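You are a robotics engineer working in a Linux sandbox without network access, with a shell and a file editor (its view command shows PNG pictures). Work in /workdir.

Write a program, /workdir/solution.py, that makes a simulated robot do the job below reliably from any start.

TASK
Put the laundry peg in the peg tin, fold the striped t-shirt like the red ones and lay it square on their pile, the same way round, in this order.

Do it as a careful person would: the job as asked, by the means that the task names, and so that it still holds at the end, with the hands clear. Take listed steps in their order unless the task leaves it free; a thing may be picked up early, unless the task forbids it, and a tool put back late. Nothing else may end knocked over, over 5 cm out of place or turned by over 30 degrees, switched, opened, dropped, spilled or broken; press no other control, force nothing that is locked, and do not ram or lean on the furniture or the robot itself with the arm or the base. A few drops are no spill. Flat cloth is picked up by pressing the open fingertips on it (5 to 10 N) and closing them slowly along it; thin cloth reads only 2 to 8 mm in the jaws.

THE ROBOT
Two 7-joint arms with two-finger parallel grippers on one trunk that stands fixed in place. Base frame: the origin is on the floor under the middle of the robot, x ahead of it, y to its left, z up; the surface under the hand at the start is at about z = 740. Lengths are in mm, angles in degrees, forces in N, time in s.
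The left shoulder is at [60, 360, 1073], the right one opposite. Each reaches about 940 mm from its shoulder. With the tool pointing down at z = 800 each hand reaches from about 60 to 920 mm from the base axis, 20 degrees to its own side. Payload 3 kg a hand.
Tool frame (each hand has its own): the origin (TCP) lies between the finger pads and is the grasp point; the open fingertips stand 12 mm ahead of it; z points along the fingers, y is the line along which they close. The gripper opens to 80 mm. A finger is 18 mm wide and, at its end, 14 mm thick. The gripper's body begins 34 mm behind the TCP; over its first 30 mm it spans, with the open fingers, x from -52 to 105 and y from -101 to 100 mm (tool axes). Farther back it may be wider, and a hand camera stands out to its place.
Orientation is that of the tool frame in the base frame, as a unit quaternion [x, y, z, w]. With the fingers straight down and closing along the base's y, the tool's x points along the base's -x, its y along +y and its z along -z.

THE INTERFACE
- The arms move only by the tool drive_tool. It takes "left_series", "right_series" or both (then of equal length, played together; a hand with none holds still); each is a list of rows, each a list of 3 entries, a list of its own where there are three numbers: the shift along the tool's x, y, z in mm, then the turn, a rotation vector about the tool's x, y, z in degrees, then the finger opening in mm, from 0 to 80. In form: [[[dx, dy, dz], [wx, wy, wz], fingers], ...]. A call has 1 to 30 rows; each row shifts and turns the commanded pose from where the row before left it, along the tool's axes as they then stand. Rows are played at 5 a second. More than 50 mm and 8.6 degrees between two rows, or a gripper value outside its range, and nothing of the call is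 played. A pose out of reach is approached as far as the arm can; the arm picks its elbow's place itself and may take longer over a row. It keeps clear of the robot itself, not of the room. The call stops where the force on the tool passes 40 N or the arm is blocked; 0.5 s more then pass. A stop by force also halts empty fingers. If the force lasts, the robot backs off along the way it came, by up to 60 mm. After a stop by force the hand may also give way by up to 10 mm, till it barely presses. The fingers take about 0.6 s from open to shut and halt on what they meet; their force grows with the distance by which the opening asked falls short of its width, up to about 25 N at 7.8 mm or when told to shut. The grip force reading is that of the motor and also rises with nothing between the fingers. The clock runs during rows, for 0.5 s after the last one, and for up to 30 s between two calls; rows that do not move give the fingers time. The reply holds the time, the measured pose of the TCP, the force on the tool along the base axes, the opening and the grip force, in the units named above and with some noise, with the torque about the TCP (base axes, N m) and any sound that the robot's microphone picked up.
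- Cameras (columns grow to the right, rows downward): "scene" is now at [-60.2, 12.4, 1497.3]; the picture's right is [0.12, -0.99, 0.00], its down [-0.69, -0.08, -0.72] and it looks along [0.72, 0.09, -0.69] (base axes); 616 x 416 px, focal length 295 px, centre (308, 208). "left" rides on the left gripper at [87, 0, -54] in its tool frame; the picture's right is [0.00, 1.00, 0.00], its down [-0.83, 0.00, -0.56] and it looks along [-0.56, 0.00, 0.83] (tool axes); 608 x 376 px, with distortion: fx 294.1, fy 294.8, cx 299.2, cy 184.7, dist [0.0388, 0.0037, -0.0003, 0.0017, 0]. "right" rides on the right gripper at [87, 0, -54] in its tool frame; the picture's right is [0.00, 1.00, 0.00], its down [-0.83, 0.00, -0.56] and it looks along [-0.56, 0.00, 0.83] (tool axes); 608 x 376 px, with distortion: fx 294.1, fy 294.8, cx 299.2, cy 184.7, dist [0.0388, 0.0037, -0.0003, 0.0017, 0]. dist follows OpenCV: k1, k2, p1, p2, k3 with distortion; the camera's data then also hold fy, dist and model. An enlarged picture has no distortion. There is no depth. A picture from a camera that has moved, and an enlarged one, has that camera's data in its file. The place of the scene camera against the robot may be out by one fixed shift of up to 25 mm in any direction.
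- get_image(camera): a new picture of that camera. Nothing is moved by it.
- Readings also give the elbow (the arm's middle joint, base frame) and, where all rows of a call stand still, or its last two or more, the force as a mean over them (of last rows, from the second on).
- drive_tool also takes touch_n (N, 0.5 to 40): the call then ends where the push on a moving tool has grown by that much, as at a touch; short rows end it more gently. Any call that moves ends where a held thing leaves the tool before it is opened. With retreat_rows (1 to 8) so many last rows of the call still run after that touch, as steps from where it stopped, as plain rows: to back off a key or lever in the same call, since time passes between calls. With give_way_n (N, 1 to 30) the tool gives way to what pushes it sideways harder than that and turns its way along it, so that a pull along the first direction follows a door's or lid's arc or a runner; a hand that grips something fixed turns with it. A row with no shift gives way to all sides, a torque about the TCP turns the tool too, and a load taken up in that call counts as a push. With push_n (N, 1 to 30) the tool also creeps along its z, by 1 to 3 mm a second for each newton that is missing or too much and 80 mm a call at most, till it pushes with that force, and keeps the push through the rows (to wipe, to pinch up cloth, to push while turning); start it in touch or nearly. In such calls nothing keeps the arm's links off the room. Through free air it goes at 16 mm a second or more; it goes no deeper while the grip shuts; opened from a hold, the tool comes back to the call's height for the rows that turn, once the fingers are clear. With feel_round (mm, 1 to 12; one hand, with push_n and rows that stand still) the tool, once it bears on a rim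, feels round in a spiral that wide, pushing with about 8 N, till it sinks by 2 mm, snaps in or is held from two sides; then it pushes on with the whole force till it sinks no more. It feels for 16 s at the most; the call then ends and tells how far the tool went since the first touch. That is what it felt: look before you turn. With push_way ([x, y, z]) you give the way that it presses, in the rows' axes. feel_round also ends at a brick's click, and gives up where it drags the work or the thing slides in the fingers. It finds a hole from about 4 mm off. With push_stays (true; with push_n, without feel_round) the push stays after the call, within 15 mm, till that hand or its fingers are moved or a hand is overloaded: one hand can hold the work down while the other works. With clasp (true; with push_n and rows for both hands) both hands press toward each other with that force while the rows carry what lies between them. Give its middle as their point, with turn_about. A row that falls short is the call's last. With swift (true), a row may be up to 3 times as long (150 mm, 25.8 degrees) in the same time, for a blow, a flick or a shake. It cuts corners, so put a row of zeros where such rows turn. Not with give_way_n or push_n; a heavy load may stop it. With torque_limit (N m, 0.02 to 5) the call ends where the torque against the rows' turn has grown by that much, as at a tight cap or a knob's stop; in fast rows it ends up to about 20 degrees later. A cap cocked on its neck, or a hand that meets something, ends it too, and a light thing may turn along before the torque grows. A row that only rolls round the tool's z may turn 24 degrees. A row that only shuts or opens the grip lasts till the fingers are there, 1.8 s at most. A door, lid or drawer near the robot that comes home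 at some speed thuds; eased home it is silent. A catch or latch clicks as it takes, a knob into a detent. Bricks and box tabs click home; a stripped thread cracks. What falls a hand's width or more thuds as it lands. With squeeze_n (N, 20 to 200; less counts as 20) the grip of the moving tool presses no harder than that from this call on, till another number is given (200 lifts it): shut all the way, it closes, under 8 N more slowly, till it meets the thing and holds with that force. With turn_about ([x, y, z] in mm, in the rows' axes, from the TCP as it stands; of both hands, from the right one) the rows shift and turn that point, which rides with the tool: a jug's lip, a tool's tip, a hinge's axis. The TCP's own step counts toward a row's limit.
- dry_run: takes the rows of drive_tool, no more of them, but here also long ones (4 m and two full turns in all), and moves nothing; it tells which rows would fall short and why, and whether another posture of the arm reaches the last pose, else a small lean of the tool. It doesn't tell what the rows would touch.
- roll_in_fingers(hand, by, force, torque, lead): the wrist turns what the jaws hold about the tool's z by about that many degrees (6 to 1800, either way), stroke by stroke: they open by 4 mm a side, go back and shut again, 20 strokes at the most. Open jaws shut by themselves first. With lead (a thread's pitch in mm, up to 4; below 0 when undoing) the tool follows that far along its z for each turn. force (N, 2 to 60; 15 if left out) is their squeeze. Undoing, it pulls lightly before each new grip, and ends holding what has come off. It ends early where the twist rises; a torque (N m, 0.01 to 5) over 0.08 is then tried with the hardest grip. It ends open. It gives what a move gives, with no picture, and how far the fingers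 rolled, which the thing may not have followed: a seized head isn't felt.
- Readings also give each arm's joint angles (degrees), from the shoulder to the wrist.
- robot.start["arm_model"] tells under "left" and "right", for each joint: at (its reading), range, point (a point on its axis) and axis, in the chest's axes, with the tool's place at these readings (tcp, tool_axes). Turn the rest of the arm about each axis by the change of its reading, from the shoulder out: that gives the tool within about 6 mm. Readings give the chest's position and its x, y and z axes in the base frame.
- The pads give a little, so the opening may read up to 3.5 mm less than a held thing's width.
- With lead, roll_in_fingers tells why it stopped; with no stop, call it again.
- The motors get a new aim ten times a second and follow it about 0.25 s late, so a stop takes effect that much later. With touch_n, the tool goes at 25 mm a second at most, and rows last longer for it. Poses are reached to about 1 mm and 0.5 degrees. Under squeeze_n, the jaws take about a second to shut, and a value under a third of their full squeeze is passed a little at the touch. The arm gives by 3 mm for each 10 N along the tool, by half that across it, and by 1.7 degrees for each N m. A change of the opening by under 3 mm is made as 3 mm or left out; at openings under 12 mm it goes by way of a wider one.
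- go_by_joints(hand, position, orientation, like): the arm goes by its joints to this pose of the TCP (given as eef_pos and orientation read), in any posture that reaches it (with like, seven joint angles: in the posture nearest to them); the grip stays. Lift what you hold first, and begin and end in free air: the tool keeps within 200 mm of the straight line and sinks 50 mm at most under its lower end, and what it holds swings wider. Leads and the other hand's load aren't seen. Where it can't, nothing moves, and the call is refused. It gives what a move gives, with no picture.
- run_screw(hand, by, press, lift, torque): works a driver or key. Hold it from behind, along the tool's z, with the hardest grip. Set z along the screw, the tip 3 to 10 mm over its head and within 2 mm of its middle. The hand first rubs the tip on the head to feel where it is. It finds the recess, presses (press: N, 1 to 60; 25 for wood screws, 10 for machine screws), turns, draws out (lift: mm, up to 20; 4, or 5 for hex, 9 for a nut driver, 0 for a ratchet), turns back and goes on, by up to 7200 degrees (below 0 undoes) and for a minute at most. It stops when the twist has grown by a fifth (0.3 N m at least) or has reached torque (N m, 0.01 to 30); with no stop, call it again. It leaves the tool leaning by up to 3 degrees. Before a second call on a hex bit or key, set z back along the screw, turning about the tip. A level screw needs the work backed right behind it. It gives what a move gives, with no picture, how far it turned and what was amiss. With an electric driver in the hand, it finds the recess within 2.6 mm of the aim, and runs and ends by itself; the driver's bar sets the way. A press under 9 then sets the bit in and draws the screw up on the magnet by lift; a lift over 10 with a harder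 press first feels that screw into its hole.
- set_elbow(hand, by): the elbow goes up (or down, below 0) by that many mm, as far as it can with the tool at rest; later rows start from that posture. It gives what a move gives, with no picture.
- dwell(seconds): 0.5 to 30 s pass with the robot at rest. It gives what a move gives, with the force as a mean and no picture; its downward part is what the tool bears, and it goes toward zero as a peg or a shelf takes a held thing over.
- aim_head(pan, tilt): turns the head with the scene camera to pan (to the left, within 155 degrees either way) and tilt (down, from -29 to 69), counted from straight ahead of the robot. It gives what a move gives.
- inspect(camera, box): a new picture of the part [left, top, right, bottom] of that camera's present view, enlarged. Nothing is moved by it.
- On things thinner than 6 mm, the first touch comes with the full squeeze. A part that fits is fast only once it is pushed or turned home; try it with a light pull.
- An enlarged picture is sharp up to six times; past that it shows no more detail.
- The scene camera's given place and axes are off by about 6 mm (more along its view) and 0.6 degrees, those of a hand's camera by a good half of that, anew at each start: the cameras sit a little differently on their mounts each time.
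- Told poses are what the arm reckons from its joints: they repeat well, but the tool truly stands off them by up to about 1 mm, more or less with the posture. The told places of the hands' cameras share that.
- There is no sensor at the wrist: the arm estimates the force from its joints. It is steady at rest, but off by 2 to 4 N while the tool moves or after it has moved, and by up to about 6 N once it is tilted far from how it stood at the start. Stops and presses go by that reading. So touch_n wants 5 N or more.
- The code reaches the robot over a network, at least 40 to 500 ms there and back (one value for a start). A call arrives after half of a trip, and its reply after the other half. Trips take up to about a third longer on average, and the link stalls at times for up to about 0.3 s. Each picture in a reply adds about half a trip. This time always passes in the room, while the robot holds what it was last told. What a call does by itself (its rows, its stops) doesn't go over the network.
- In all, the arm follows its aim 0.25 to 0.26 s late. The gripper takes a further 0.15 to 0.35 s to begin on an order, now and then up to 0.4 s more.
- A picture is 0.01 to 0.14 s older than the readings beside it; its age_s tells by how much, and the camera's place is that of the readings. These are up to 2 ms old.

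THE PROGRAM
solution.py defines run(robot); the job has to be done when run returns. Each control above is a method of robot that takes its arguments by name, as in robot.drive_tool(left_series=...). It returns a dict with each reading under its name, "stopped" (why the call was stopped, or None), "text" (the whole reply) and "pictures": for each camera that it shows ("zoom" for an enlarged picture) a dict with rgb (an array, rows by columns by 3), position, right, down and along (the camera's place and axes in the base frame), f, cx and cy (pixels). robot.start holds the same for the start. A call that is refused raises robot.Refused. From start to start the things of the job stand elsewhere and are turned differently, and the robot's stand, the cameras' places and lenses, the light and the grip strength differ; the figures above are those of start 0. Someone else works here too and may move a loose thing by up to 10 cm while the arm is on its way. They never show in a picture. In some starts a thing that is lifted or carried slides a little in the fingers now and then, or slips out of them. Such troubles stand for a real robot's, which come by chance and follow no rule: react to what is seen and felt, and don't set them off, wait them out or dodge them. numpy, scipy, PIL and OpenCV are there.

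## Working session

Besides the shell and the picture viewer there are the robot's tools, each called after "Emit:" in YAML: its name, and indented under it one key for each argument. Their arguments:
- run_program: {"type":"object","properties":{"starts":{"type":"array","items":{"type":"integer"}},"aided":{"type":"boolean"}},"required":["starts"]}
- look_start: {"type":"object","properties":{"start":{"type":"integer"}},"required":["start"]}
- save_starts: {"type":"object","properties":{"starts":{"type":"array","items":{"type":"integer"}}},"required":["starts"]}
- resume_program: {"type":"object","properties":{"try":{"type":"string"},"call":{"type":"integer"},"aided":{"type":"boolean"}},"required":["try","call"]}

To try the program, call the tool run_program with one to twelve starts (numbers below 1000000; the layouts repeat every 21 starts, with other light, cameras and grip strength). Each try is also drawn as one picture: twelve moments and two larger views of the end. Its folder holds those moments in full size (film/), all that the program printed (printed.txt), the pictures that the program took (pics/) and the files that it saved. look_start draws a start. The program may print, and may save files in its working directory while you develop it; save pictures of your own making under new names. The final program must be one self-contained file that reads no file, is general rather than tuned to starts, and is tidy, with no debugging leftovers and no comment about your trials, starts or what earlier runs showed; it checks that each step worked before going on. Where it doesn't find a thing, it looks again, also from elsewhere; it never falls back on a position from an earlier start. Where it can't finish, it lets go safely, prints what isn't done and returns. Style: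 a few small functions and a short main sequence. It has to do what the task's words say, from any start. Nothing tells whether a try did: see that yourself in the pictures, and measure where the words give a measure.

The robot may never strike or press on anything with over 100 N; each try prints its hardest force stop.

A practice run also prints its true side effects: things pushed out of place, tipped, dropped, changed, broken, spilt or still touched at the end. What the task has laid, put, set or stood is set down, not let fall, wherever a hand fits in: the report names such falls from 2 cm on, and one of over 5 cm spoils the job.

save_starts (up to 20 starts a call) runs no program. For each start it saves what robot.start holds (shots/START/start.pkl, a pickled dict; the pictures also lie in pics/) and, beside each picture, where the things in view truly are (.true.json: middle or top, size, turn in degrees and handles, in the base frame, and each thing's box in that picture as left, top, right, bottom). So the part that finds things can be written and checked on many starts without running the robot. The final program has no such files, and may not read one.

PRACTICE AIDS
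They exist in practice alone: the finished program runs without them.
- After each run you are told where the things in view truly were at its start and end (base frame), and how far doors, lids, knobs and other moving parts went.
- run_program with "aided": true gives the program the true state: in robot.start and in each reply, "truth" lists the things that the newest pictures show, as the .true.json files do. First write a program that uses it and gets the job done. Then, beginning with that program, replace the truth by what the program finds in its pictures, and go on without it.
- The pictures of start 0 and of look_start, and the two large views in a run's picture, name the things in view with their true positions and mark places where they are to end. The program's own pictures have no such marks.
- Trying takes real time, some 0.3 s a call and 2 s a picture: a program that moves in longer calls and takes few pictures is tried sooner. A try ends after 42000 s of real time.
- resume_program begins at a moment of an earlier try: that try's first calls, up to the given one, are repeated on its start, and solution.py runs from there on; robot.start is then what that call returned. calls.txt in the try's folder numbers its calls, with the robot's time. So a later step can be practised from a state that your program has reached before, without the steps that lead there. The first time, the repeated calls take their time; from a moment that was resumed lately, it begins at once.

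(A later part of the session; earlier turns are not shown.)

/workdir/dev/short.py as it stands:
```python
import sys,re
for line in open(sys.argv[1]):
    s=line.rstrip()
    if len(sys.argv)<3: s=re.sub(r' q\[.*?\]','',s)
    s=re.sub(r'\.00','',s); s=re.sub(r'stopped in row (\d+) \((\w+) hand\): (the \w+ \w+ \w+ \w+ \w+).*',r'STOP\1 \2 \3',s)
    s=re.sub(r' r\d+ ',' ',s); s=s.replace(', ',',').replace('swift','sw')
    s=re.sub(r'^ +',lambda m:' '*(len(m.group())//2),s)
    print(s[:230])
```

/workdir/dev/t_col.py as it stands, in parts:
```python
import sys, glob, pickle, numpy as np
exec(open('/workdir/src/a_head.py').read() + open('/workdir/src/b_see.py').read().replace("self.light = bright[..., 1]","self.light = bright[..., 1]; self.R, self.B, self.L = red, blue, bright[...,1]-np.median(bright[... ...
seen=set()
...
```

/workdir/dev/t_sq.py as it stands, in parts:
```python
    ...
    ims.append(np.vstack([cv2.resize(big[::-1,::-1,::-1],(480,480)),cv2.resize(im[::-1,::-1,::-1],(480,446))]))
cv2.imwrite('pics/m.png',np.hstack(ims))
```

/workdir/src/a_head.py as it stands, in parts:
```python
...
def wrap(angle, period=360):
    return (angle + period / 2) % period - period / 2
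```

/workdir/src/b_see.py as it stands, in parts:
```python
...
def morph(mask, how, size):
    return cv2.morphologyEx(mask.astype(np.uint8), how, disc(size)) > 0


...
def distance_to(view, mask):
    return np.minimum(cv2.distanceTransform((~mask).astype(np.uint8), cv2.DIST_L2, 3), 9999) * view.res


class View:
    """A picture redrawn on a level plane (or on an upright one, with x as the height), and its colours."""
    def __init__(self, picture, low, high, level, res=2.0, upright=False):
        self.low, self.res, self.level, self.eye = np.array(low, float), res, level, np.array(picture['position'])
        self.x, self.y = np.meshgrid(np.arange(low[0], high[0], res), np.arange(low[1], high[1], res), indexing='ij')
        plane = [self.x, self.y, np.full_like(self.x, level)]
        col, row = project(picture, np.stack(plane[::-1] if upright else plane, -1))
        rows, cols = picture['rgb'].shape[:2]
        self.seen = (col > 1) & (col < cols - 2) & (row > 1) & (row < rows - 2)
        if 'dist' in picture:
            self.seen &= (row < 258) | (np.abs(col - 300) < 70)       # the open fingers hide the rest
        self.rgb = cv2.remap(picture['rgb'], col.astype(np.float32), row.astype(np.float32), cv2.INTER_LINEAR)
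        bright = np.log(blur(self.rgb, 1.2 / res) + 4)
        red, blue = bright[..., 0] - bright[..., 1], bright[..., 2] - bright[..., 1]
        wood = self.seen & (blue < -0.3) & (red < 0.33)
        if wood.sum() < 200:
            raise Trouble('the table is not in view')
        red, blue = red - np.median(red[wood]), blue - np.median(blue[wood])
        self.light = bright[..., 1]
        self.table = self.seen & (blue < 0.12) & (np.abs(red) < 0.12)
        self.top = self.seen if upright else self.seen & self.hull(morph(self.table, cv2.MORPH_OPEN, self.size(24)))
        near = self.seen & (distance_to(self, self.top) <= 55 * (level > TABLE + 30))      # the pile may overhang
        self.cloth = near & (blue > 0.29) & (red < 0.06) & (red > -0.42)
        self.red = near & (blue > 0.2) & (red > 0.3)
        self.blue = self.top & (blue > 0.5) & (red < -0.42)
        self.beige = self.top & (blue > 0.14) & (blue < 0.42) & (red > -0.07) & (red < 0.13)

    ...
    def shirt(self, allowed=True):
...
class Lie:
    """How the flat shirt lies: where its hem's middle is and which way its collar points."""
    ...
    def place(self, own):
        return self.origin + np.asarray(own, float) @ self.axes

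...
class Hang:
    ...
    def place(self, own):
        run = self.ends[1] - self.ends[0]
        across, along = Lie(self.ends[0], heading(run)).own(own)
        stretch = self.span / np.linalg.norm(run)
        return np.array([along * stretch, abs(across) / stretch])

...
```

```bash
cd /workdir; python3 dev/story.py runs/022_start{44,45,46,49,51,55,57,59} 2>&1 | cut -c1-150
```

```text
===== runs/022_start44
  #83/155 pinch_corner .
  #89/165 take_far_corner right
  #97/185 v20 386 0.26 [[229,279],[-135,164]] d236 F 4.1/37 2.9/36
  #97/185 regrip keep  left 
  #106/208 v22 308 0.26 [[193,365],[160,68]] d390 b 4.1/37 4.0/9
  #106/208 LAY False
  #111/223 v23 flatness 0.39
  #111/223 v23 near_crease (Lie([581.1,-253.5],71.7),31.30)
  #114/229 pinched 4.9/16 2.5/36
  #116/235 v24 315 0.18 [[175,347],[148,25]] d432 b 4.0/36 2.3/36
  #116/235 LAY True
  #121/248 v25 flatness 0.79
  #121/248 v25 near_crease (Lie([598.6,-233.6],81.2),64.90)
  #124/254 pinched 2.9/6 2.5/36
  #126/260 v26 385 0.21 [[199,365],[131,-6]] d446 F 2.7/6 2.5/37
  #126/260 LAY True
  #131/274 v27 flatness 0.77
  #131/274 v27 near_crease (Lie([617.2,-228.1],89.4),3.01)
  #134/280 pinched 2.2/12 2.3/36
  #134/280 v27 lies_true True
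  #136/286 fold_in_half 89.37
  #137/288 v28 outline_of ([613.7,-17.5],418.74,179.63,91.91)
  #146/307 lay_on_pile False
  #147/310 v29 outline_of ([611.2,80.1],222.88,187.44,91.55)
  #149/313 v30 find_pile ([759.3,-421.0],229,189,17.59)
  #156/325 v31 find_pile ([647.2,-250.8],229,189,11.77)
  #158/327 v32 outline_of ([611.7,83.2],227.28,189.16,92.12)
  #158/327 carry_to_pile [..] ([611.7,83.
  #174/376 v33 outline_of ([635.8,-235.4],250.73,378.73,0)
  #174/376 v33 overhang 133.82
  #174/376 v33 lies_square False
  #176/377 v34 covers_pile True
  #176/377 move_shirt 54.75
  #176/377 pinch_corner .
  #185/401 v36 find_pile ([647.7,-250.1],229,189,10.84)
  #197/437 v37 find_pile ([751.6,-415.5],229,189,18.43)
  #197/437 pinch_corner .
  #203/451 take_far_corner right
===== runs/022_start45
  #93/174 pinch_corner .
  #99/189 take_far_corner right
  #107/212 !!!! hang_taut it slipped out of the fingers 3.4/42 2.5/0
  #108/213 take_far_corner left
  #116/240 v19 520 0.36 [[217,300],[-154,-6]] d320 F 3.1/42 2.0/23
  #116/240 regrip keep  right 
  #125/264 v21 404 0.31 [[150,391],[149,-6]] d390 b 2.2/16 2.0/22
  #125/264 LAY False
  #130/278 v22 flatness 0.48
  #130/278 v22 near_crease (Lie([622.7,-188.1],88.3),5.73)
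  #133/284 pinched 2.5/12 2.2/42
  #135/290 v23 364 0.13 [[205,353],[166,-6]] d446 F 2.2/10 2.2/42
  #135/290 LAY True
  #140/302 v24 flatness 0.99
  #140/302 v24 near_crease (Lie([623.7,-194.3],89.5),2.19)
  #143/308 pinched 3.9/19 2.5/42
  #143/308 v24 lies_true True
  #145/313 fold_in_half 89.45
  #146/315 v25 outline_of ([623.2,13.0],421.45,182.20,90.33)
  #154/333 lay_on_pile False
  #155/336 v26 outline_of ([623.6,101.0],230,188,90)
  #157/339 v27 find_pile ([826.6,-392.9],229,189,-21.37)
  #164/352 v28 find_pile ([639.3,-240.7],229,189,11.31)
  #166/354 v29 outline_of ([630.1,114.4],239.16,195.83,91.17)
  #166/354 carry_to_pile [..] ([630.1,114
  #182/400 v30 outline_of ([635.2,-206.6],261.38,394.05,-0.46)
  #182/400 v30 overhang 159.20
  #182/400 v30 lies_square False
  #184/401 v31 covers_pile True
  #184/401 move_shirt 80
  #184/401 pinch_corner .
  #193/424 v33 find_pile ([639.1,-241.3],229,189,11.59)
  #207/460 v34 find_pile ([718.1,-365.4],229,189,-8.75)
  #214/477 v35 find_pile ([820.9,-391.6],229,189,-21.12)
  #214/477 pinch_corner .
  #220/492 take_far_corner right
===== runs/022_start46
  #74/115 pinch_corner .
  #80/124 take_far_corner right
  #88/144 v19 387 0.24 [[166,-6],[-152,214]] d334 F 2.0/43 1.9/43
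  #88/144 regrip keep  left 
  #97/167 v21 394 0.18 [[160,-6],[143,372]] d404 b 1.9/43 3.7/7
  #97/167 LAY False
  #102/178 v22 flatness 0.92
  #102/178 v22 near_crease (Lie([628.3,160.7],-73.6),23.99)
  #105/183 pinched 2.4/44 2.2/43
  #107/188 v23 387 0.18 [[148,0],[178,366]] d432 F 2.4/43 2.2/43
  #107/188 LAY True
  #112/200 v24 flatness 0.76
  #112/200 v24 near_crease (Lie([624.2,178.2],-74.2),19.02)
  #115/205 pinched 2.4/43 3.6/17
  #117/210 v25 369 0.15 [[154,-6],[205,329]] d404 b 2.4/43 3.6/17
  #117/210 LAY True
  #122/222 v26 flatness 0.95
  #122/222 v26 near_crease (Lie([606.6,156.4],-79.4),0.94)
  #125/227 pinched 3.1/43 3.1/22
  #127/232 v27 371 0.16 [[125,6],[160,378]] d432 F 3.1/43 2.7/43
  #127/232 LAY True
  #132/244 v28 flatness 0.95
  #132/244 v28 near_crease (Lie([613.8,176.6],-73.2),15.99)
  #135/249 pinched 2.4/43 3.6/15
  #135/249 v28 lies_true False
  #137/254 v29 374 0.12 [[149,0],[172,366]] d404 b 2.4/43 3.6/14
  #137/254 LAY True
  #142/266 v30 flatness 0.71
  #142/266 v30 near_crease (Lie([607.5,153.2],-72.1),10.21)
  #145/271 pinched 3.2/43 3.7/13
  #147/276 v31 371 0.23 [[106,6],[166,378]] d446 F 3.2/43 3.6/12
  #147/276 LAY True
  #152/288 v32 flatness 0.80
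  #152/288 v32 near_crease (Lie([607.8,156.8],-89.4),1.89)
  #155/293 pinched 3.1/43 3.6/15
  #155/293 v32 lies_true True
  #157/299 fold_in_half -89.36
  #158/301 v33 outline_of ([609.7,-48.0],420,180,-90)
  #162/308 !!!! pinch_right_end stopped in row 5 (right hand): the force on the too 45.1/0 44.5/0
  #162/308 !!!! fold_in_half stopped in row 5 (right hand): the force on the tool p 45.1/0 44.5/0
  #162/308 let_go .
  #164/312 pinch_corner .
  #169/321 take_far_corner right
  #177/344 v36 480 0.37 [[162,355],[-85,24]] d264 b 4.1/9 2.4/43
  #177/344 regrip keep  right 
  #186/361 v38 387 0.33 [[90,387],[-6,12]] d334 b 2.0/43 2.4/43
  #186/361 regrip keep  right 
  #195/383 v40 470 0.65 [[98,341],[-160,32]] d180 b 3.2/6 2.4/43
  #197/385 take_far_corner right
  #205/404 v42 470 0.30 [[48,397],[-116,30]] d236 b 3.1/43 2.4/43
  #205/404 regrip keep  left 
===== runs/022_start49
  #77/148 pinch_corner .
  #85/173 take_far_corner right
  #93/196 v19 369 0.53 [[122,118],[-133,301]] d180 b 3.1/36 2.1/34
  #95/199 take_far_corner right
  #103/223 v21 367 0.53 [[165,292],[-104,145]] d180 b 4.2/36 1.8/34
  #105/226 take_far_corner right
  #113/253 v23 390 0.25 [[155,-6],[-146,221]] d334 F 3.1/6 1.8/34
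  #113/253 regrip keep  left 
  #122/279 v25 393 0.20 [[149,-6],[138,361]] d376 b 3.1/6 2.6/15
  #122/279 LAY False
  #127/293 v26 flatness 0.98
  #127/293 v26 near_crease (Lie([645.3,167.2],-94.3),17.23)
  #130/299 pinched 3.1/36 3.6/12
  #132/305 v27 372 0.17 [[148,0],[199,365]] d446 F 3.1/36 3.6/11
  #132/305 LAY True
  #137/318 v28 flatness 1
  #137/318 v28 near_crease (Lie([620.9,187.7],-88.5),3.62)
  #140/325 pinched 2.1/36 1.8/36
  #140/325 v28 lies_true True
  #142/331 fold_in_half -88.50
  #143/333 v29 outline_of ([617.6,-25.0],423.15,181.09,-93.50)
  #148/345 !!!! pinch_right_end stopped in row 5 (right hand): the force on the too 44.7/0 45.0/0
  #148/345 !!!! fold_in_half stopped in row 5 (right hand): the force on the tool p 44.7/0 45.0/0
  #148/345 let_go .
  #150/351 pinch_corner .
  #155/366 take_far_corner right
  #163/392 v32 502 0.32 [[169,353],[-104,6]] d264 b 4.4/36 3.9/7
  #163/392 regrip keep  right 
  #172/413 v34 402 0.29 [[181,347],[87,0]] d362 b 2.1/36 3.9/6
  #172/413 LAY False
  #177/428 v35 flatness 0.85
  #177/428 v35 near_crease (Lie([632.1,-182.3],89.7),3.35)
  #180/435 pinched 2.6/9 2.3/36
  #182/441 v36 385 0.22 [[221,352],[160,12]] d418 F 2.6/8 2.3/36
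  #182/441 LAY True
  #187/454 v37 flatness 0.88
  #187/454 v37 near_crease (Lie([623.0,-201.6],88.8),5.81)
  #192/466 pinched 2.1/36
  #192/466 v37 lies_true True
===== runs/022_start51
  #90/173 pinch_corner .
  #96/190 take_far_corner right
  #104/216 v20 440 0.35 [[229,267],[-147,108]] d264 F 3.6/10 2.0/4
  #104/216 regrip keep  right 
  #113/241 !!!! hang_taut stopped in row 5 (right hand): the held thing left the to 2.0/15 0.7/0
  #114/243 take_far_corner left
  #122/265 v23 512 0.36 [[166,49],[-152,386]] d278 b 2.0/15 3.6/32
  #124/267 take_far_corner left
  #132/289 v25 513 0.32 [[166,49],[-152,386]] d264 b 2.0/14 4.3/33
  #134/292 take_far_corner left
  #142/316 v27 504 0.29 [[166,30],[-146,350]] d250 b 2.0/15 5.3/33
  #142/316 regrip keep  left 
  #151/340 v29 426 0.51 [[44,-6],[148,342]] d320 b 2.0/15 2.3/9
  #153/343 take_far_corner left
  #161/369 v31 478 0.25 [[166,0],[54,427]] d306 b 2.0/14 2.3/7
  #161/369 regrip keep  left 
  #170/390 v33 512 0.51 [[142,49],[-191,373]] d306 F 2.0/14 3.6/33
  #172/392 take_far_corner left
  #180/413 v35 503 0.35 [[166,18],[-170,380]] d264 b 1.7/14 5.3/32
  #180/413 regrip keep  left 
===== runs/022_start55
  #86/160 pinch_corner .
  #92/176 take_far_corner left
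  #100/197 v20 362 0.21 [[158,224],[-200,276]] d278 b 2.9/21 6.1/11
  #100/197 regrip keep  right 
  #109/217 v22 456 0.22 [[142,-6],[-194,288]] d306 b 3.6/12 6.1/11
  #109/217 regrip keep  left 
  #118/241 v24 384 0.40 [[106,-6],[185,333]] d390 F 3.6/13 2.5/4
  #118/241 LAY False
  #123/254 v25 flatness 0.32
  #123/254 v25 near_crease (Lie([641.0,164.7],-91.1),85.99)
  #126/260 pinched 2.5/21 2.5/8
  #128/265 v26 299 0.14 [[166,74],[205,353]] d418 b 2.5/21 2.3/8
  #128/265 LAY False
  #133/279 v27 flatness 0.98
  #133/279 v27 near_crease (Lie([633.1,286.7],-89.2),14.26)
  #136/284 pinched 2.3/21 2.3/21
  #138/290 v28 379 0.20 [[166,-6],[205,365]] d446 F 2.3/21 2.3/21
  #138/290 LAY True
  #143/303 v29 flatness 0.93
  #143/303 v29 near_crease (Lie([626.9,223.8],-88.3),3.38)
  #148/312 pinched 3.0/21
  #148/312 v29 lies_true True
  #150/318 fold_in_half -88.26
  #151/320 v30 outline_of ([627.1,10.0],428.76,180.09,-95.65)
  #160/339 lay_on_pile True
  #161/342 v31 outline_of ([643.0,142.0],228.51,189.74,87.56)
  #163/344 v32 find_pile ([824.5,-328.7],229,189,18.03)
  #170/356 v33 find_pile ([649.2,-241.1],229,189,9.93)
  #172/359 v34 outline_of ([643.4,140.3],224.21,191.03,87.56)
  #172/359 carry_to_pile [..] ([643.4,140
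  #187/398 v35 outline_of ([652.3,-224.3],218.77,184.33,14.04)
  #187/398 v35 overhang 26.40
  #187/398 v35 lies_square True
  #205/439 v36 find_pile ([775.6,-262.6],229,189,18.70)
  #216/467 v37 find_pile ([819.5,-321.8],229,189,22.34)
===== runs/022_start57
  #96/207 pinch_corner .
  #102/228 take_far_corner right
  #103/231 !!!! take_far_corner it slipped out of the fingers 79.6/0 0.8/0
  #104/234 pinch_corner .
  #109/249 take_far_corner right
  #110/251 !!!! take_far_corner stopped in row 4 (right hand): the held thing left  79.6/0 0.4/0
  #111/253 pinch_corner .
  #116/264 take_far_corner right
  #124/291 v23 362 0.39 [[162,391],[-91,195]] d278 b 5.2/26 3.2/26
  #124/291 regrip keep  left 
  #133/319 v25 403 0.24 [[55,423],[142,31]] d334 b 5.2/25 2.6/11
  #133/319 regrip keep  right 
  #142/347 v27 542 0.37 [[253,346],[-160,24]] d264 b 3.0/11 2.6/11
  #142/347 regrip keep  right 
  #151/370 v29 396 0.33 [[205,365],[155,30]] d376 F 2.2/26 2.6/11
  #151/370 LAY False
  #156/385 v30 flatness 0.64
  #156/385 v30 near_crease (Lie([634.0,-183.7],92.8),5.14)
  #159/392 pinched 2.4/10 3.2/26
  #161/399 v31 380 0.14 [[184,378],[154,0]] d432 b 2.4/10 3.2/26
  #161/399 LAY True
  #166/413 v32 flatness 1
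  #166/413 v32 near_crease (Lie([612.8,-180.1],89.9),4.19)
  #169/419 pinched 8.0/2 2.6/26
  #171/425 v33 385 0.21 [[205,365],[155,24]] d404 F 3.2/10 2.6/26
  #171/425 LAY True
  #176/439 v34 flatness 1
  #176/439 v34 near_crease (Lie([614.6,-183.9],90.8),4.53)
  #179/447 pinched 3.4/18 2.8/26
  #179/447 v34 lies_true True
===== runs/022_start59
  #81/152 pinch_corner .
  #87/167 take_far_corner right
  #95/190 v20 426 0.38 [[253,322],[-146,202]] d278 F 3.9/30 3.4/30
  #95/190 regrip keep  left 
  #104/215 v22 369 0.21 [[205,359],[160,-6]] d446 F 3.9/30 3.9/9
  #104/215 LAY False
  #109/229 v23 flatness 0.84
  #109/229 v23 near_crease (Lie([606.8,-234.9],80.2),49.28)
  #114/240 pinched 11.2/2
  #116/245 v24 394 0.17 [[184,378],[166,-6]] d446 b 3.4/10 2.3/30
  #116/245 LAY True
  #121/258 v25 flatness 0.97
  #121/258 v25 near_crease (Lie([614.2,-223.8],87.4),3.21)
  #124/264 pinched 2.1/30 2.6/30
  #126/269 v26 381 0.17 [[205,365],[160,-6]] d418 F 2.1/30 2.6/30
  #126/269 LAY True
  #131/283 v27 flatness 0.97
  #131/283 v27 near_crease (Lie([617.7,-231.1],89.9),1.94)
  #134/289 pinched 2.1/30 2.1/30
  #134/289 v27 lies_true True
  #136/294 fold_in_half 89.87
  #137/296 v28 outline_of ([616.8,-15.9],426.34,183.93,91.01)
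  #146/320 lay_on_pile False
  #147/323 v29 outline_of ([617.1,91.0],210,188,90)
  #149/326 v30 find_pile ([781.4,-510.7],229,189,-26.57)
  #156/339 v31 find_pile ([644.2,-240.0],229,189,9.46)
  #158/342 v32 outline_of ([616.1,94.8],211.63,190,90)
  #158/342 carry_to_pile [..] ([616.1,94.
  #175/398 v33 outline_of ([631.2,-271.0],250,482,0)
  #175/398 v33 overhang 192.21
  #175/398 v33 lies_square False
  #177/399 v34 covers_pile True
  #177/399 move_shirt 60
  #177/399 pinch_corner .
  #186/429 v36 find_pile ([644.6,-239.4],229,189,9.46)
  #203/473 v37 find_pile ([704.2,-474.1],229,189,-17.35)
  #213/494 v38 find_pile ([765.3,-495.4],229,189,-23.36)
  #213/494 pinch_corner .
  #219/510 take_far_corner right
```

```bash
cd /workdir; ls shots | tr '\n' ' '; ls shots/0 shots/0/pics; cat > dev/t_lay.py <<'E'
import json,glob
exec(open('src/a_head.py').read()+open('src/b_see.py').read())
for n in range(21):
    T={}
    for f in glob.glob(f'shots/{n}/pics/*.true.json'):
        j=json.load(open(f)); j=j if isinstance(j,list) else j.get('things',j)
        for t in j: T[t['name']]=t
    if n==0: print(list(T))
    tin=[t for k,t in T.items() if 'tin' in k]; pile=[t for k,t in T.items() if k.startswith('folded')]
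    if not tin or not pile: print(n,'?'); continue
    tin=tin[0]; P=[]
    for p in pile:
        a=wrap(p['yaw']+90,180); P+=list(Lie(p['centre'][:2],a).place(np.array([(u,v) for u in np.linspace(-94,94,20) for v in np.linspace(-114,114,20)])))
    P=np.array(P); a=tin['yaw']
    Q=Lie(tin['centre'][:2],a).place(np.array([(u,v) for u in np.linspace(-62,62,20) for v in np.linspace(-42,42,20)]))
    e=564 if n in(5,6) else 514
    print(n,'tin',np.round(tin['centre'][:2]),round(a),'pile',np.round(pile[-1]['centre'][:2]),round(wrap(pile[-1]['yaw']+90,180)),'pile left edge: all',P[:,1].max().round(),'x<e+290',P[P[:,0]<e+290,1].max(initial=-999).round(),'x<e+220',P[P[:,0]<e+220,1].max(initial=-999).round(),'tin right edge',Q[:,1].min().round(),'near x',Q[:,0].min().round(), 'free',(Q[:,1].min()-P[P[:,0]<e+290,1].max(initial=-999)).round())
E
python3 dev/t_lay.py
```

```text
0 1 10 11 12 13 14 15 16 17 18 19 2 20 21 22 23 3 4 5 6 7 8 9 shots/0:
pics
start.pkl

shots/0/pics:
000_left.json
000_left.png
000_left.true.json
000_right.json
000_right.png
000_right.true.json
000_scene.json
000_scene.png
000_scene.true.json
['laundry peg', 'tin', 'striped t-shirt', 'folded red t-shirt', 'peg tin']Traceback (most recent call last):
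  File "/workdir/dev/t_lay.py", line 15, in <module>
    Q=Lie(tin['centre'][:2],a).place(np.array([(u,v) for u in np.linspace(-62,62,20) for v in np.linspace(-42,42,20)]))
          ~~~^^^^^^^^^^
KeyError: 'centre'
```

```bash
cd /workdir; cat shots/0/pics/000_scene.true.json | head -c 2500; sed -i "s/if 'tin' in k\]/if k=='peg tin']/; s/for t in j: T\[t\['name'\]\]=t/for i,t in enumerate(j): T[t['name']+(str(t['centre'][2]) if t['name'].startswith('folded') else '')]=t/" dev/t_lay.py; python3 dev/t_lay.py
```

```text
{"time_s": 0.0, "things": [{"name": "laundry peg", "centre": [622.0, -131.0, 748.0], "size": [80.0, 13.0, 17.0], "yaw": -34.0, "tilt": 0, "foot_top_z": [740.0, 757.0], "box": [367, 226, 383, 244]}, {"name": "tin", "top": [740.0, 400.0, 744.0], "size": [119.0, 79.0], "yaw": 0.0}, {"name": "striped t-shirt", "centre": [801.0, 102.0, 762.0], "corners": [[812.0, 7.0, 756.0], [904.0, 142.0, 750.0], [735.0, 213.0, 745.0], [692.0, 75.0, 755.0]], "top_z": 805.0, "own_corners": [[752.0, 74.0, 743.0], [804.0, 108.0, 742.0], [839.0, 43.0, 741.0], [747.0, 212.0, 742.0]], "lies_open": 0.22, "neck": [843.0, 141.0, 742.0], "box": [280, 176, 336, 217]}, {"name": "folded red t-shirt", "centre": [763.0, -341.0, 771.0], "size": [189.0, 229.0, 21.0], "yaw": -64.0, "tilt": 0, "foot_top_z": [761.0, 782.0], "box": [398, 184, 471, 232]}, {"name": "folded red t-shirt", "centre": [760.0, -341.0, 750.0], "size": [189.0, 229.0, 21.0], "yaw": -67.0, "tilt": 0, "foot_top_z": [738.0, 762.0], "box": [396, 198, 468, 237]}, {"name": "peg tin", "centre": [740.0, 400.0, 757.0], "size": [125.0, 85.0, 35.0], "yaw": 0.0, "tilt": 0, "foot_top_z": [740.0, 775.0], "box": [215, 186, 246, 215]}]}['laundry peg', 'tin', 'striped t-shirt', 'folded red t-shirt771.0', 'folded red t-shirt750.0', 'peg tin']
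0 tin [740. 400.] 0 pile [ 760. -341.] 23 pile left edge: all -207.0 x<e+290 -217.0 x<e+220 -252.0 tin right edge 338.0 near x 698.0 free 555.0
1 tin [740. 250.] 0 pile [ 834. -426.] 10 pile left edge: all -314.0 x<e+290 -337.0 x<e+220 -349.0 tin right edge 188.0 near x 698.0 free 525.0
2 tin [740. 250.] 0 pile [ 771. -413.] 13 pile left edge: all -296.0 x<e+290 -309.0 x<e+220 -325.0 tin right edge 188.0 near x 698.0 free 497.0
3 ?
4 tin [740. 350.] 0 pile [ 686. -371.] -2 pile left edge: all -273.0 x<e+290 -273.0 x<e+220 -273.0 tin right edge 288.0 near x 698.0 free 561.0
5 tin [790. 200.] 0 pile [ 788. -527.] 7 pile left edge: all -420.0 x<e+290 -424.0 x<e+220 -433.0 tin right edge 138.0 near x 748.0 free 562.0
6 tin [790. 400.] 0 pile [ 752. -356.] -17 pile left edge: all -233.0 x<e+290 -233.0 x<e+220 -233.0 tin right edge 338.0 near x 748.0 free 571.0
7 tin [740. 350.] 0 pile [ 741. -352.] 3 pile left edge: all -252.0 x<e+290 -255.0 x<e+220 -258.0 tin right edge 288.0 near x 698.0 free 543.0
8 ?
9 ?
10 ?
11 ?
12 ?
13 tin [740. 350.] 0 pile [ 812. -320.] 13 pile left edge: all -203.0 x<e+290 -227.0 x<e+220 -243.0 tin right edge 288.0 near x 698.0 free 515.0
14 ?
15 tin [740. 300.] 0 pile [ 797. -430.] 9 pile left edge: all -319.0 x<e+290 -334.0 x<e+220 -346.0 tin right edge 238.0 near x 698.0 free 572.0
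16 tin [740. 350.] 0 pile [ 775. -344.] 11 pile left edge: all -230.0 x<e+290 -244.0 x<e+220 -257.0 tin right edge 288.0 near x 698.0 free 532.0
17 tin [740. 250.] 0 pile [ 782. -493.] -31 pile left edge: all -354.0 x<e+290 -354.0 x<e+220 -354.0 tin right edge 188.0 near x 698.0 free 542.0
18 tin [ 806. -240.] -45 pile [ 435. -753.] -77 pile left edge: all -621.0 x<e+290 -621.0 x<e+220 -621.0 tin right edge -314.0 near x 732.0 free 307.0
19 tin [740. 400.] 0 pile [ 711. -266.] -2 pile left edge: all -168.0 x<e+290 -168.0 x<e+220 -168.0 tin right edge 338.0 near x 698.0 free 506.0
20 tin [740. 250.] 0 pile [ 724. -475.] -22 pile left edge: all -345.0 x<e+290 -345.0 x<e+220 -345.0 tin right edge 188.0 near x 698.0 free 533.0
```

```bash
cd /workdir; cat > dev/t_mask.py <<'E'
import sys, glob, pickle, numpy as np
exec(open('/workdir/src/a_head.py').read() + open('/workdir/src/b_see.py').read())
ims=[]
for p in [q for a in sys.argv[1:] for q in sorted(glob.glob(a))]:
    pic, a, k, truth = pickle.load(open(p, 'rb'))
    view = View(pic, *a, **k)
    im=view.rgb.copy()
    try:
        m=view.shirt(); im[m&~morph(m,cv2.MORPH_ERODE,3)]=(0,255,0)
    except Trouble: pass
    im[view.top&~morph(view.top,cv2.MORPH_ERODE,3)]=(255,0,255)
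    im=cv2.resize(np.ascontiguousarray(im[::-1,::-1,::-1]),(640,int(640*im.shape[0]/im.shape[1])),interpolation=cv2.INTER_CUBIC)
    cv2.putText(im,p.split('start')[-1][:22],(3,14),0,0.5,(255,255,255),1); ims.append(im)
h=max(i.shape[0] for i in ims); ims=[np.pad(i,((0,h-i.shape[0]),(0,0),(0,0))) for i in ims]
while len(ims)%3: ims.append(ims[0]*0)
cv2.imwrite('pics/m.png',np.vstack([np.hstack(ims[i:i+3]) for i in range(0,len(ims),3)]))
E
python3 dev/t_mask.py runs/022_start46/v33*.pkl runs/022_start49/v29*.pkl runs/022_start55/v30*.pkl runs/022_start46/v2[24]*.pkl runs/022_start45/v30*.pkl
```

```text
(no output)
```

View /workdir/pics/m.png

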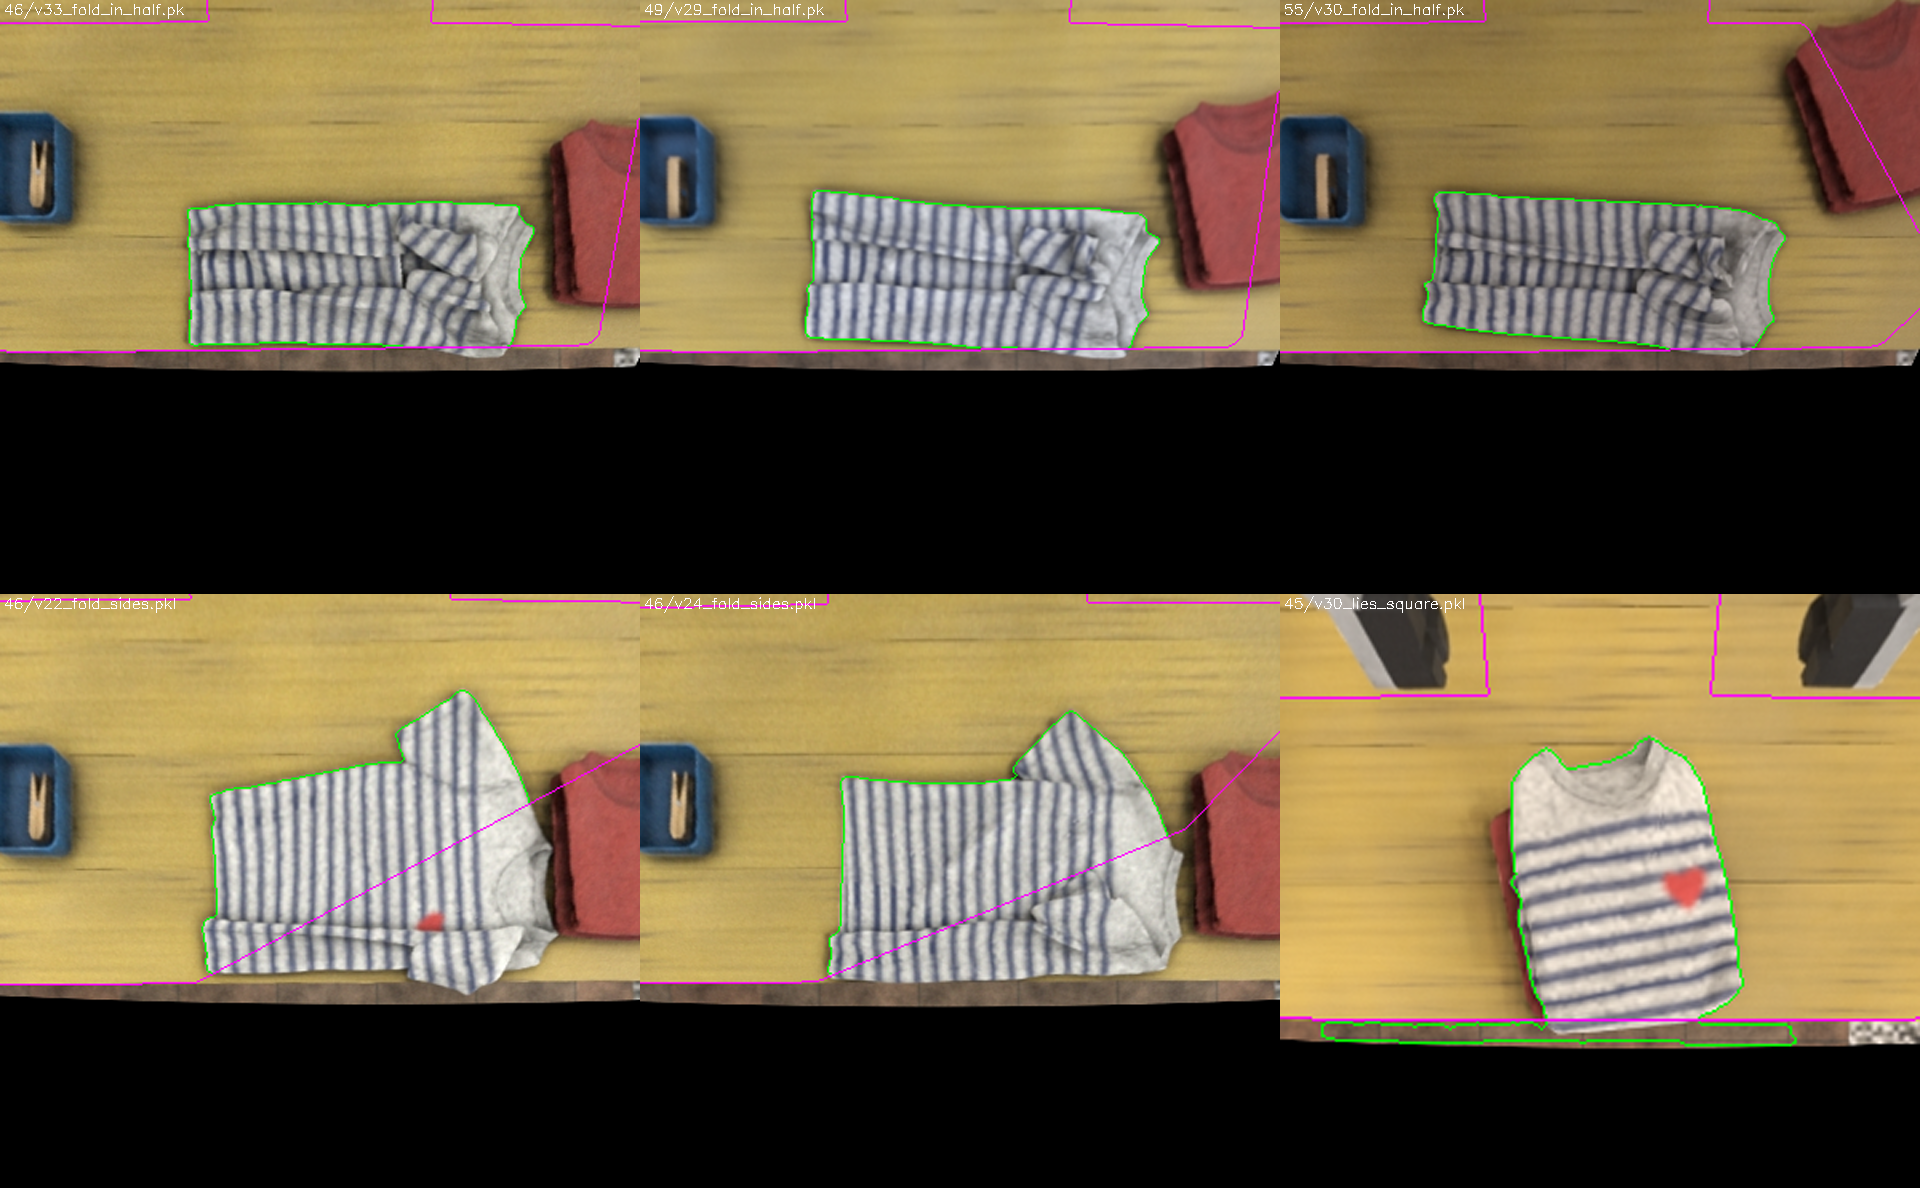

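```bash
cd /workdir; for s in 26 29 43 59; do echo == $s; python3 dev/short.py runs/022_start$s/log.txt | grep -B9 -A2 -m1 '^ *!' | cut -c1-200; cat runs/022_start$s/printed.txt | head -8; done; ls runs/022_start26 | grep -v '^v'
```

```text
== 26
   view v04_pick_peg
  < find_peg ([832.7,-293.6],83.53,14.53,-12.09)
  #11 t11.5 sw L[470,373,1020] F[0,-2,0] w80.1 g0 R[837,-294,860] F[-1,-1,-3] w80.1 g0
   truth (782,-70,762) ((728,-84,743),(787,-65,742),(804,-136,741),(758,51,742)) neck (833,-43,742) open 0.22 top 805 {c:((769,-164,756),(892,-57,750),(747,54,745),(670,-68,755))}
   view v05_pick_peg
  < find_peg ([833.1,-294.0],85.25,14.97,-12.53)
  #13 t12.7 R[833,-294,784] F[0,0,-2] w45.9 g0
  #14 t14.2 touch_n R[832,-294,770] F[1,1,-2] w45.9 g0 STOP1 right the force on the tool changed
  #15 t16.2 R[833,-295,871] F[2,0,-1] w0.0 g35
  !  pick_peg it slipped out of the fingers
 > let_go . .
  #16 t17.8 L[470,373,1080] F[0,-1,-1] w80.1 g0 R[834,-295,931] F[0,1,-4] w28.0 g0
peg: it slipped out of the fingers
push (20, 8, 70) [ 784. -536.  229.  189.    9.] [ 773. -527.  229.  189.   11.] [([776, -527], 11), ([776, -517], 8)]
push (20, 0, 300) [ 784. -536.  229.  189.    9.] [ 782. -540.  229.  189.   11.] [([784, -540], 12), ([785, -529], 9)]
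shirt: the fingers took no cloth
TIME UP
sim time 441.2
== 29
   view v07_pick_peg
  < find_peg ([562.1,28.0],81.61,15.59,60.52)
  #24 t30.5 sw L[556,16,856] F[0,0,1] w79.9 g0 R[470,-520,1020] F[-1,1,1] w79.9 g0
   truth (753,-155,762) ((704,-183,743),(756,-149,742),(790,-214,741),(699,-44,742)) neck (795,-117,742) open 0.22 top 805 {c:((764,-250,756),(856,-116,750),(688,-44,745),(644,-181,755))}
   view v08_pick_peg
  < find_peg ([562.5,28.1],84.82,14.79,60.64)
  #26 t32.1 L[562,28,784] F[0,0,1] w45.9 g0
  #27 t33.8 touch_n L[562,28,756] F[-1,0,2] w45.9 g0
  #28 t36.3 L[562,29,871] F[0,0,1] w0.0 g31
  !  pick_peg it slipped out of the fingers
 > let_go . .
  #29 t37.7 L[562,29,930] F[-1,1,0] w28.1 g0 R[470,-520,1080] F[-1,0,1] w79.9 g0
peg: it slipped out of the fingers
push (20, 0, 300) [ 768. -599.  229.  189.   33.] [ 767. -598.  229.  189.   35.] [([772, -601], 35), ([768, -602], 32)]
push (20, 8, 70) [ 768. -599.  229.  189.   33.] [ 757. -590.  229.  189.   36.] [([762, -594], 35), ([756, -594], 32)]
TIME UP
sim time 369.5
== 43
   view v04_pick_peg
  < find_peg ([687.1,-281.5],80.45,14.68,-3.37)
  #11 t15.7 sw L[471,426,1020] F[-1,0,1] w80.0 g0 R[700,-283,856] F[-4,-1,0] w80.0 g0
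   truth (721,-50,762) ((670,-72,743),(725,-44,742),(752,-112,741),(679,66,742)) neck (767,-15,742) open 0.22 top 805 {c:((722,-145,757),(828,-20,750),(667,68,745),(610,-64,755))}
   view v05_pick_peg
  < find_peg ([688.3,-280.0],79.82,15.05,-2.49)
  #13 t17.3 R[689,-280,784] F[-1,0,2] w46.0 g0
  #14 t19.2 touch_n R[688,-279,756] F[0,-1,2] w46.0 g0
  #15 t21.2 R[688,-281,871] F[-2,-3,0] w0.0 g15
  !  pick_peg it slipped out of the fingers
 > let_go . .
  #16 t23.0 L[470,426,1079] F[0,0,1] w80.0 g0 R[688,-281,930] F[-2,-2,0] w28.1 g0
peg: it slipped out of the fingers
push (20, 8, 70) [ 831. -434.  229.  189.   12.] [ 820. -423.  229.  189.   13.] [([825, -424], 13), ([823, -414], 11)]
push (20, 0, 300) [ 831. -434.  229.  189.   12.] [ 830. -441.  229.  189.   13.] [([834, -444], 14), ([834, -432], 11)]
TIME UP
sim time 413.2
== 59
peg: stopped in row 9 (right hand): the held thing left the tool; the commanded pose is now the measured one
push (20, 8, 70) [ 784. -500.  229.  189.  -28.] [ 778. -493.  229.  189.  -25.] [([778, -496], -25), ([775, -486], -26)]
push (20, 0, 300) [ 784. -500.  229.  189.  -28.] [ 782. -510.  229.  189.  -27.] [([781, -512], -27), ([779, -503], -28)]
TIME UP
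sim time 510.1
calls.txt
film
film.png
log.txt
pics
printed.txt
solution.pyTraceback (most recent call last):
  File "/workdir/dev/short.py", line 8, in <module>
    print(s[:230])
    ~~~~~^^^^^^^^^
BrokenPipeError: [Errno 32] Broken pipe
Traceback (most recent call last):
  File "/workdir/dev/short.py", line 8, in <module>
    print(s[:230])
    ~~~~~^^^^^^^^^
BrokenPipeError: [Errno 32] Broken pipe
Traceback (most recent call last):
  File "/workdir/dev/short.py", line 8, in <module>
    print(s[:230])
    ~~~~~^^^^^^^^^
BrokenPipeError: [Errno 32] Broken pipe
```

```bash
cd /workdir; for s in 26 29 43 59; do echo == $s; python3 dev/short.py runs/022_start$s/log.txt | grep -E 'find_peg|^ *!|set_peg|push_pile_home' | head -14| cut -c1-200;  done 2>/dev/null; grep -l "cloth slides\|drag" dev/*.py; ls runs | awk -F_ '{print $1}' | uniq -c | tr '\n' ' '
```

```text
== 26
 < find_peg ([852.9,-299.3],81.88,16.18,-11.31)
  < find_peg ([832.7,-293.6],83.53,14.53,-12.09)
  < find_peg ([833.1,-294.0],85.25,14.97,-12.53)
  !  pick_peg it slipped out of the fingers
 < find_peg ([903.1,-294.4],76.89,15.10,-16.39)
  < find_peg ([882.1,-288.1],84.34,14.83,-15.95)
  < find_peg ([882.7,-287.9],87.36,15.25,-15.95)
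 > set_peg_down . right [615.0,77.5] 740 60
 < find_peg ([628.8,65.5],81.44,20.93,52.70)
  < find_peg ([614.3,77.3],82.95,15.35,60.95)
  < find_peg ([614.0,76.9],84.84,15.07,60.26)
  > set_peg_down . left [774.2,200.2] 744 0
> push_pile_home . . False
> push_pile_home . . False
== 29
 < find_peg ([786.5,-316.2],73.97,18.80,14.04)
  < find_peg ([827.0,-319.1],80.04,14.55,14.04)
  < find_peg ([826.8,-319.2],82.22,14.55,14.04)
 > set_peg_down . right [562.5,25.0] 740 60
 < find_peg ([530.7,18.1],76.31,16.35,59.53)
  < find_peg ([562.1,28.0],81.61,15.59,60.52)
  < find_peg ([562.5,28.1],84.82,14.79,60.64)
  !  pick_peg it slipped out of the fingers
 < find_peg ([624.3,35.2],78.43,15.54,60.95)
  < find_peg ([658.5,45.9],81.63,15.65,59.42)
  < find_peg ([662.6,44.5],83.07,15.34,59.35)
  > set_peg_down . left [706.2,140.0] 744 0
> push_pile_home . . False
> push_pile_home . . False
== 43
 < find_peg ([671.2,-278.6],82.93,15.39,-3.18)
  < find_peg ([687.1,-281.5],80.45,14.68,-3.37)
  < find_peg ([688.3,-280.0],79.82,15.05,-2.49)
  !  pick_peg it slipped out of the fingers
 < find_peg ([692.5,-195.0],80,15,0)
  < find_peg ([710.5,-196.0],80,14,0)
  < find_peg ([711.0,-195.2],81,13.50,0)
 > set_peg_down . right [565.0,147.5] 740 60
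 < find_peg ([549.0,145.8],81.89,15.78,58.67)
  < find_peg ([567.7,145.6],82.63,15.40,59.74)
  < find_peg ([567.6,147.2],83.35,15.10,59.93)
  > set_peg_down . left [719.7,248.2] 744 0
> push_pile_home . . False
> push_pile_home . . False
== 59
 < find_peg ([739.1,-300.3],79.70,16.59,47.49)
  < find_peg ([766.4,-306.6],84.10,15.24,48.81)
  < find_peg ([766.4,-306.2],87.53,15.29,49.40)
 < find_peg ([542.3,13.4],73.36,18.72,58.57)
  < find_peg ([572.6,9.5],77.46,18.30,60.64)
  < find_peg ([570.5,4.5],66.15,17.89,56.31)
  > set_peg_down . left [722.5,253.8] 744 0
> push_pile_home . . False
> push_pile_home . . False
> push_pile_home . . False
      1 003       1 004       6 005      12 006       5 008       5 009      12 010       1 011      10 012       3 013      12 014      12 015       3 016      12 017      12 018      12 019      12 020      12 021      12 022 
```

```bash
cd /workdir; cat > dev/t_rb.py <<'E'
import sys, glob, pickle, numpy as np
exec(open('/workdir/src/a_head.py').read() + open('/workdir/src/b_see.py').read().replace("self.light = bright[..., 1]","self.light = bright[..., 1]; self.R, self.B = red, blue"))
for d in sorted(glob.glob('runs/022_start*')+glob.glob('runs/019_start*')):
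    C=[];F=[];P=[];E=[]
    for p in sorted(glob.glob(d+'/v*_fold_sides.pkl')+glob.glob(d+'/v*_pinch_corner.pkl')+glob.glob(d+'/v*_find_pile.pkl'))[:14]:
        pic,a,k,t=pickle.load(open(p,'rb'))
        try: v=View(pic,*a,**k)
        except Trouble: continue
        out=v.seen&(distance_to(v,v.top)>6)&(v.x<505)&(v.B>0.29)
        if 'find_pile' in p: F+=list(v.R[out]); P+=list(v.R[morph(v.red,cv2.MORPH_ERODE,5)]); continue
        try: m=v.shirt()
        except Trouble: continue
        C+=list(v.R[morph(m,cv2.MORPH_ERODE,5)]); E+=list(v.R[m&~morph(m,cv2.MORPH_ERODE,3)])
    f=lambda x,q:np.round(np.percentile(x,q),2) if len(x) else None
    print(d[5:],'cloth',f(C,[50,90,98]),'rim',f(E,[50,90]),'floor',f(F,[2,10,50,98]),'pile',f(P,[2,50]))
E
python3 dev/t_rb.py
```

```text
019_start21 cloth [-0.15 -0.14 -0.13] rim [-0.09 -0.06] floor None pile None
019_start22 cloth [-0.14 -0.13 -0.13] rim [-0.08 -0.05] floor None pile None
019_start23 cloth [-0.14 -0.13 -0.12] rim [-0.07 -0.05] floor None pile None
019_start24 cloth [-0.14 -0.14 -0.13] rim [-0.07 -0.05] floor None pile None
019_start25 cloth [-0.14 -0.13 -0.13] rim [-0.08 -0.05] floor None pile None
019_start28 cloth [-0.14 -0.13 -0.13] rim [-0.07 -0.05] floor None pile None
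019_start30 cloth [-0.15 -0.14 -0.13] rim [-0.08 -0.06] floor None pile [0.53 0.59]
019_start31 cloth [-0.14 -0.14 -0.13] rim [-0.07 -0.05] floor None pile None
019_start32 cloth [-0.15 -0.14 -0.12] rim [-0.08 -0.06] floor None pile None
019_start34 cloth [-0.14 -0.13 -0.13] rim [-0.08 -0.06] floor None pile None
019_start36 cloth [-0.14 -0.13 -0.12] rim [-0.08 -0.06] floor None pile None
019_start37 cloth [-0.14 -0.13 -0.12] rim [-0.08 -0.06] floor None pile None
022_start26 cloth [-0.14 -0.13 -0.13] rim [-0.08 -0.05] floor None pile [0.53 0.59]
022_start29 cloth [-0.14 -0.13 -0.12] rim [-0.08 -0.06] floor [-0.13 -0.11  0.01  0.12] pile [0.52 0.57]
022_start42 cloth [-0.15 -0.14 -0.13] rim [-0.08 -0.06] floor [-0.01 -0.    0.05  0.12] pile [0.52 0.58]
022_start43 cloth [-0.14 -0.13 -0.13] rim [-0.08 -0.05] floor [-0.13 -0.03  0.01  0.12] pile [0.52 0.59]
022_start44 cloth [-0.14 -0.13 -0.13] rim [-0.08 -0.05] floor [-0.12 -0.02  0.    0.12] pile [0.53 0.58]
022_start45 cloth [-0.14 -0.13 -0.12] rim [-0.08 -0.05] floor [-0.12 -0.02  0.02  0.12] pile [0.52 0.58]
022_start46 cloth [-0.14 -0.13 -0.12] rim [-0.08 -0.05] floor [-0.13 -0.11  0.01  0.1 ] pile [0.52 0.58]
022_start49 cloth [-0.14 -0.13 -0.13] rim [-0.07 -0.05] floor None pile [0.52 0.58]
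022_start51 cloth [-0.14 -0.13 -0.13] rim [-0.08 -0.06] floor [-0.13 -0.03 -0.    0.11] pile [0.53 0.58]
022_start55 cloth [-0.14 -0.13 -0.13] rim [-0.07 -0.05] floor None pile [0.52 0.59]
022_start57 cloth [-0.14 -0.13 -0.13] rim [-0.08 -0.06] floor [-0.13 -0.12  0.01  0.11] pile [0.53 0.59]
022_start59 cloth [-0.14 -0.13 -0.13] rim [-0.08 -0.06] floor [-0.12 -0.01  0.07  0.12] pile [0.53 0.59]
```

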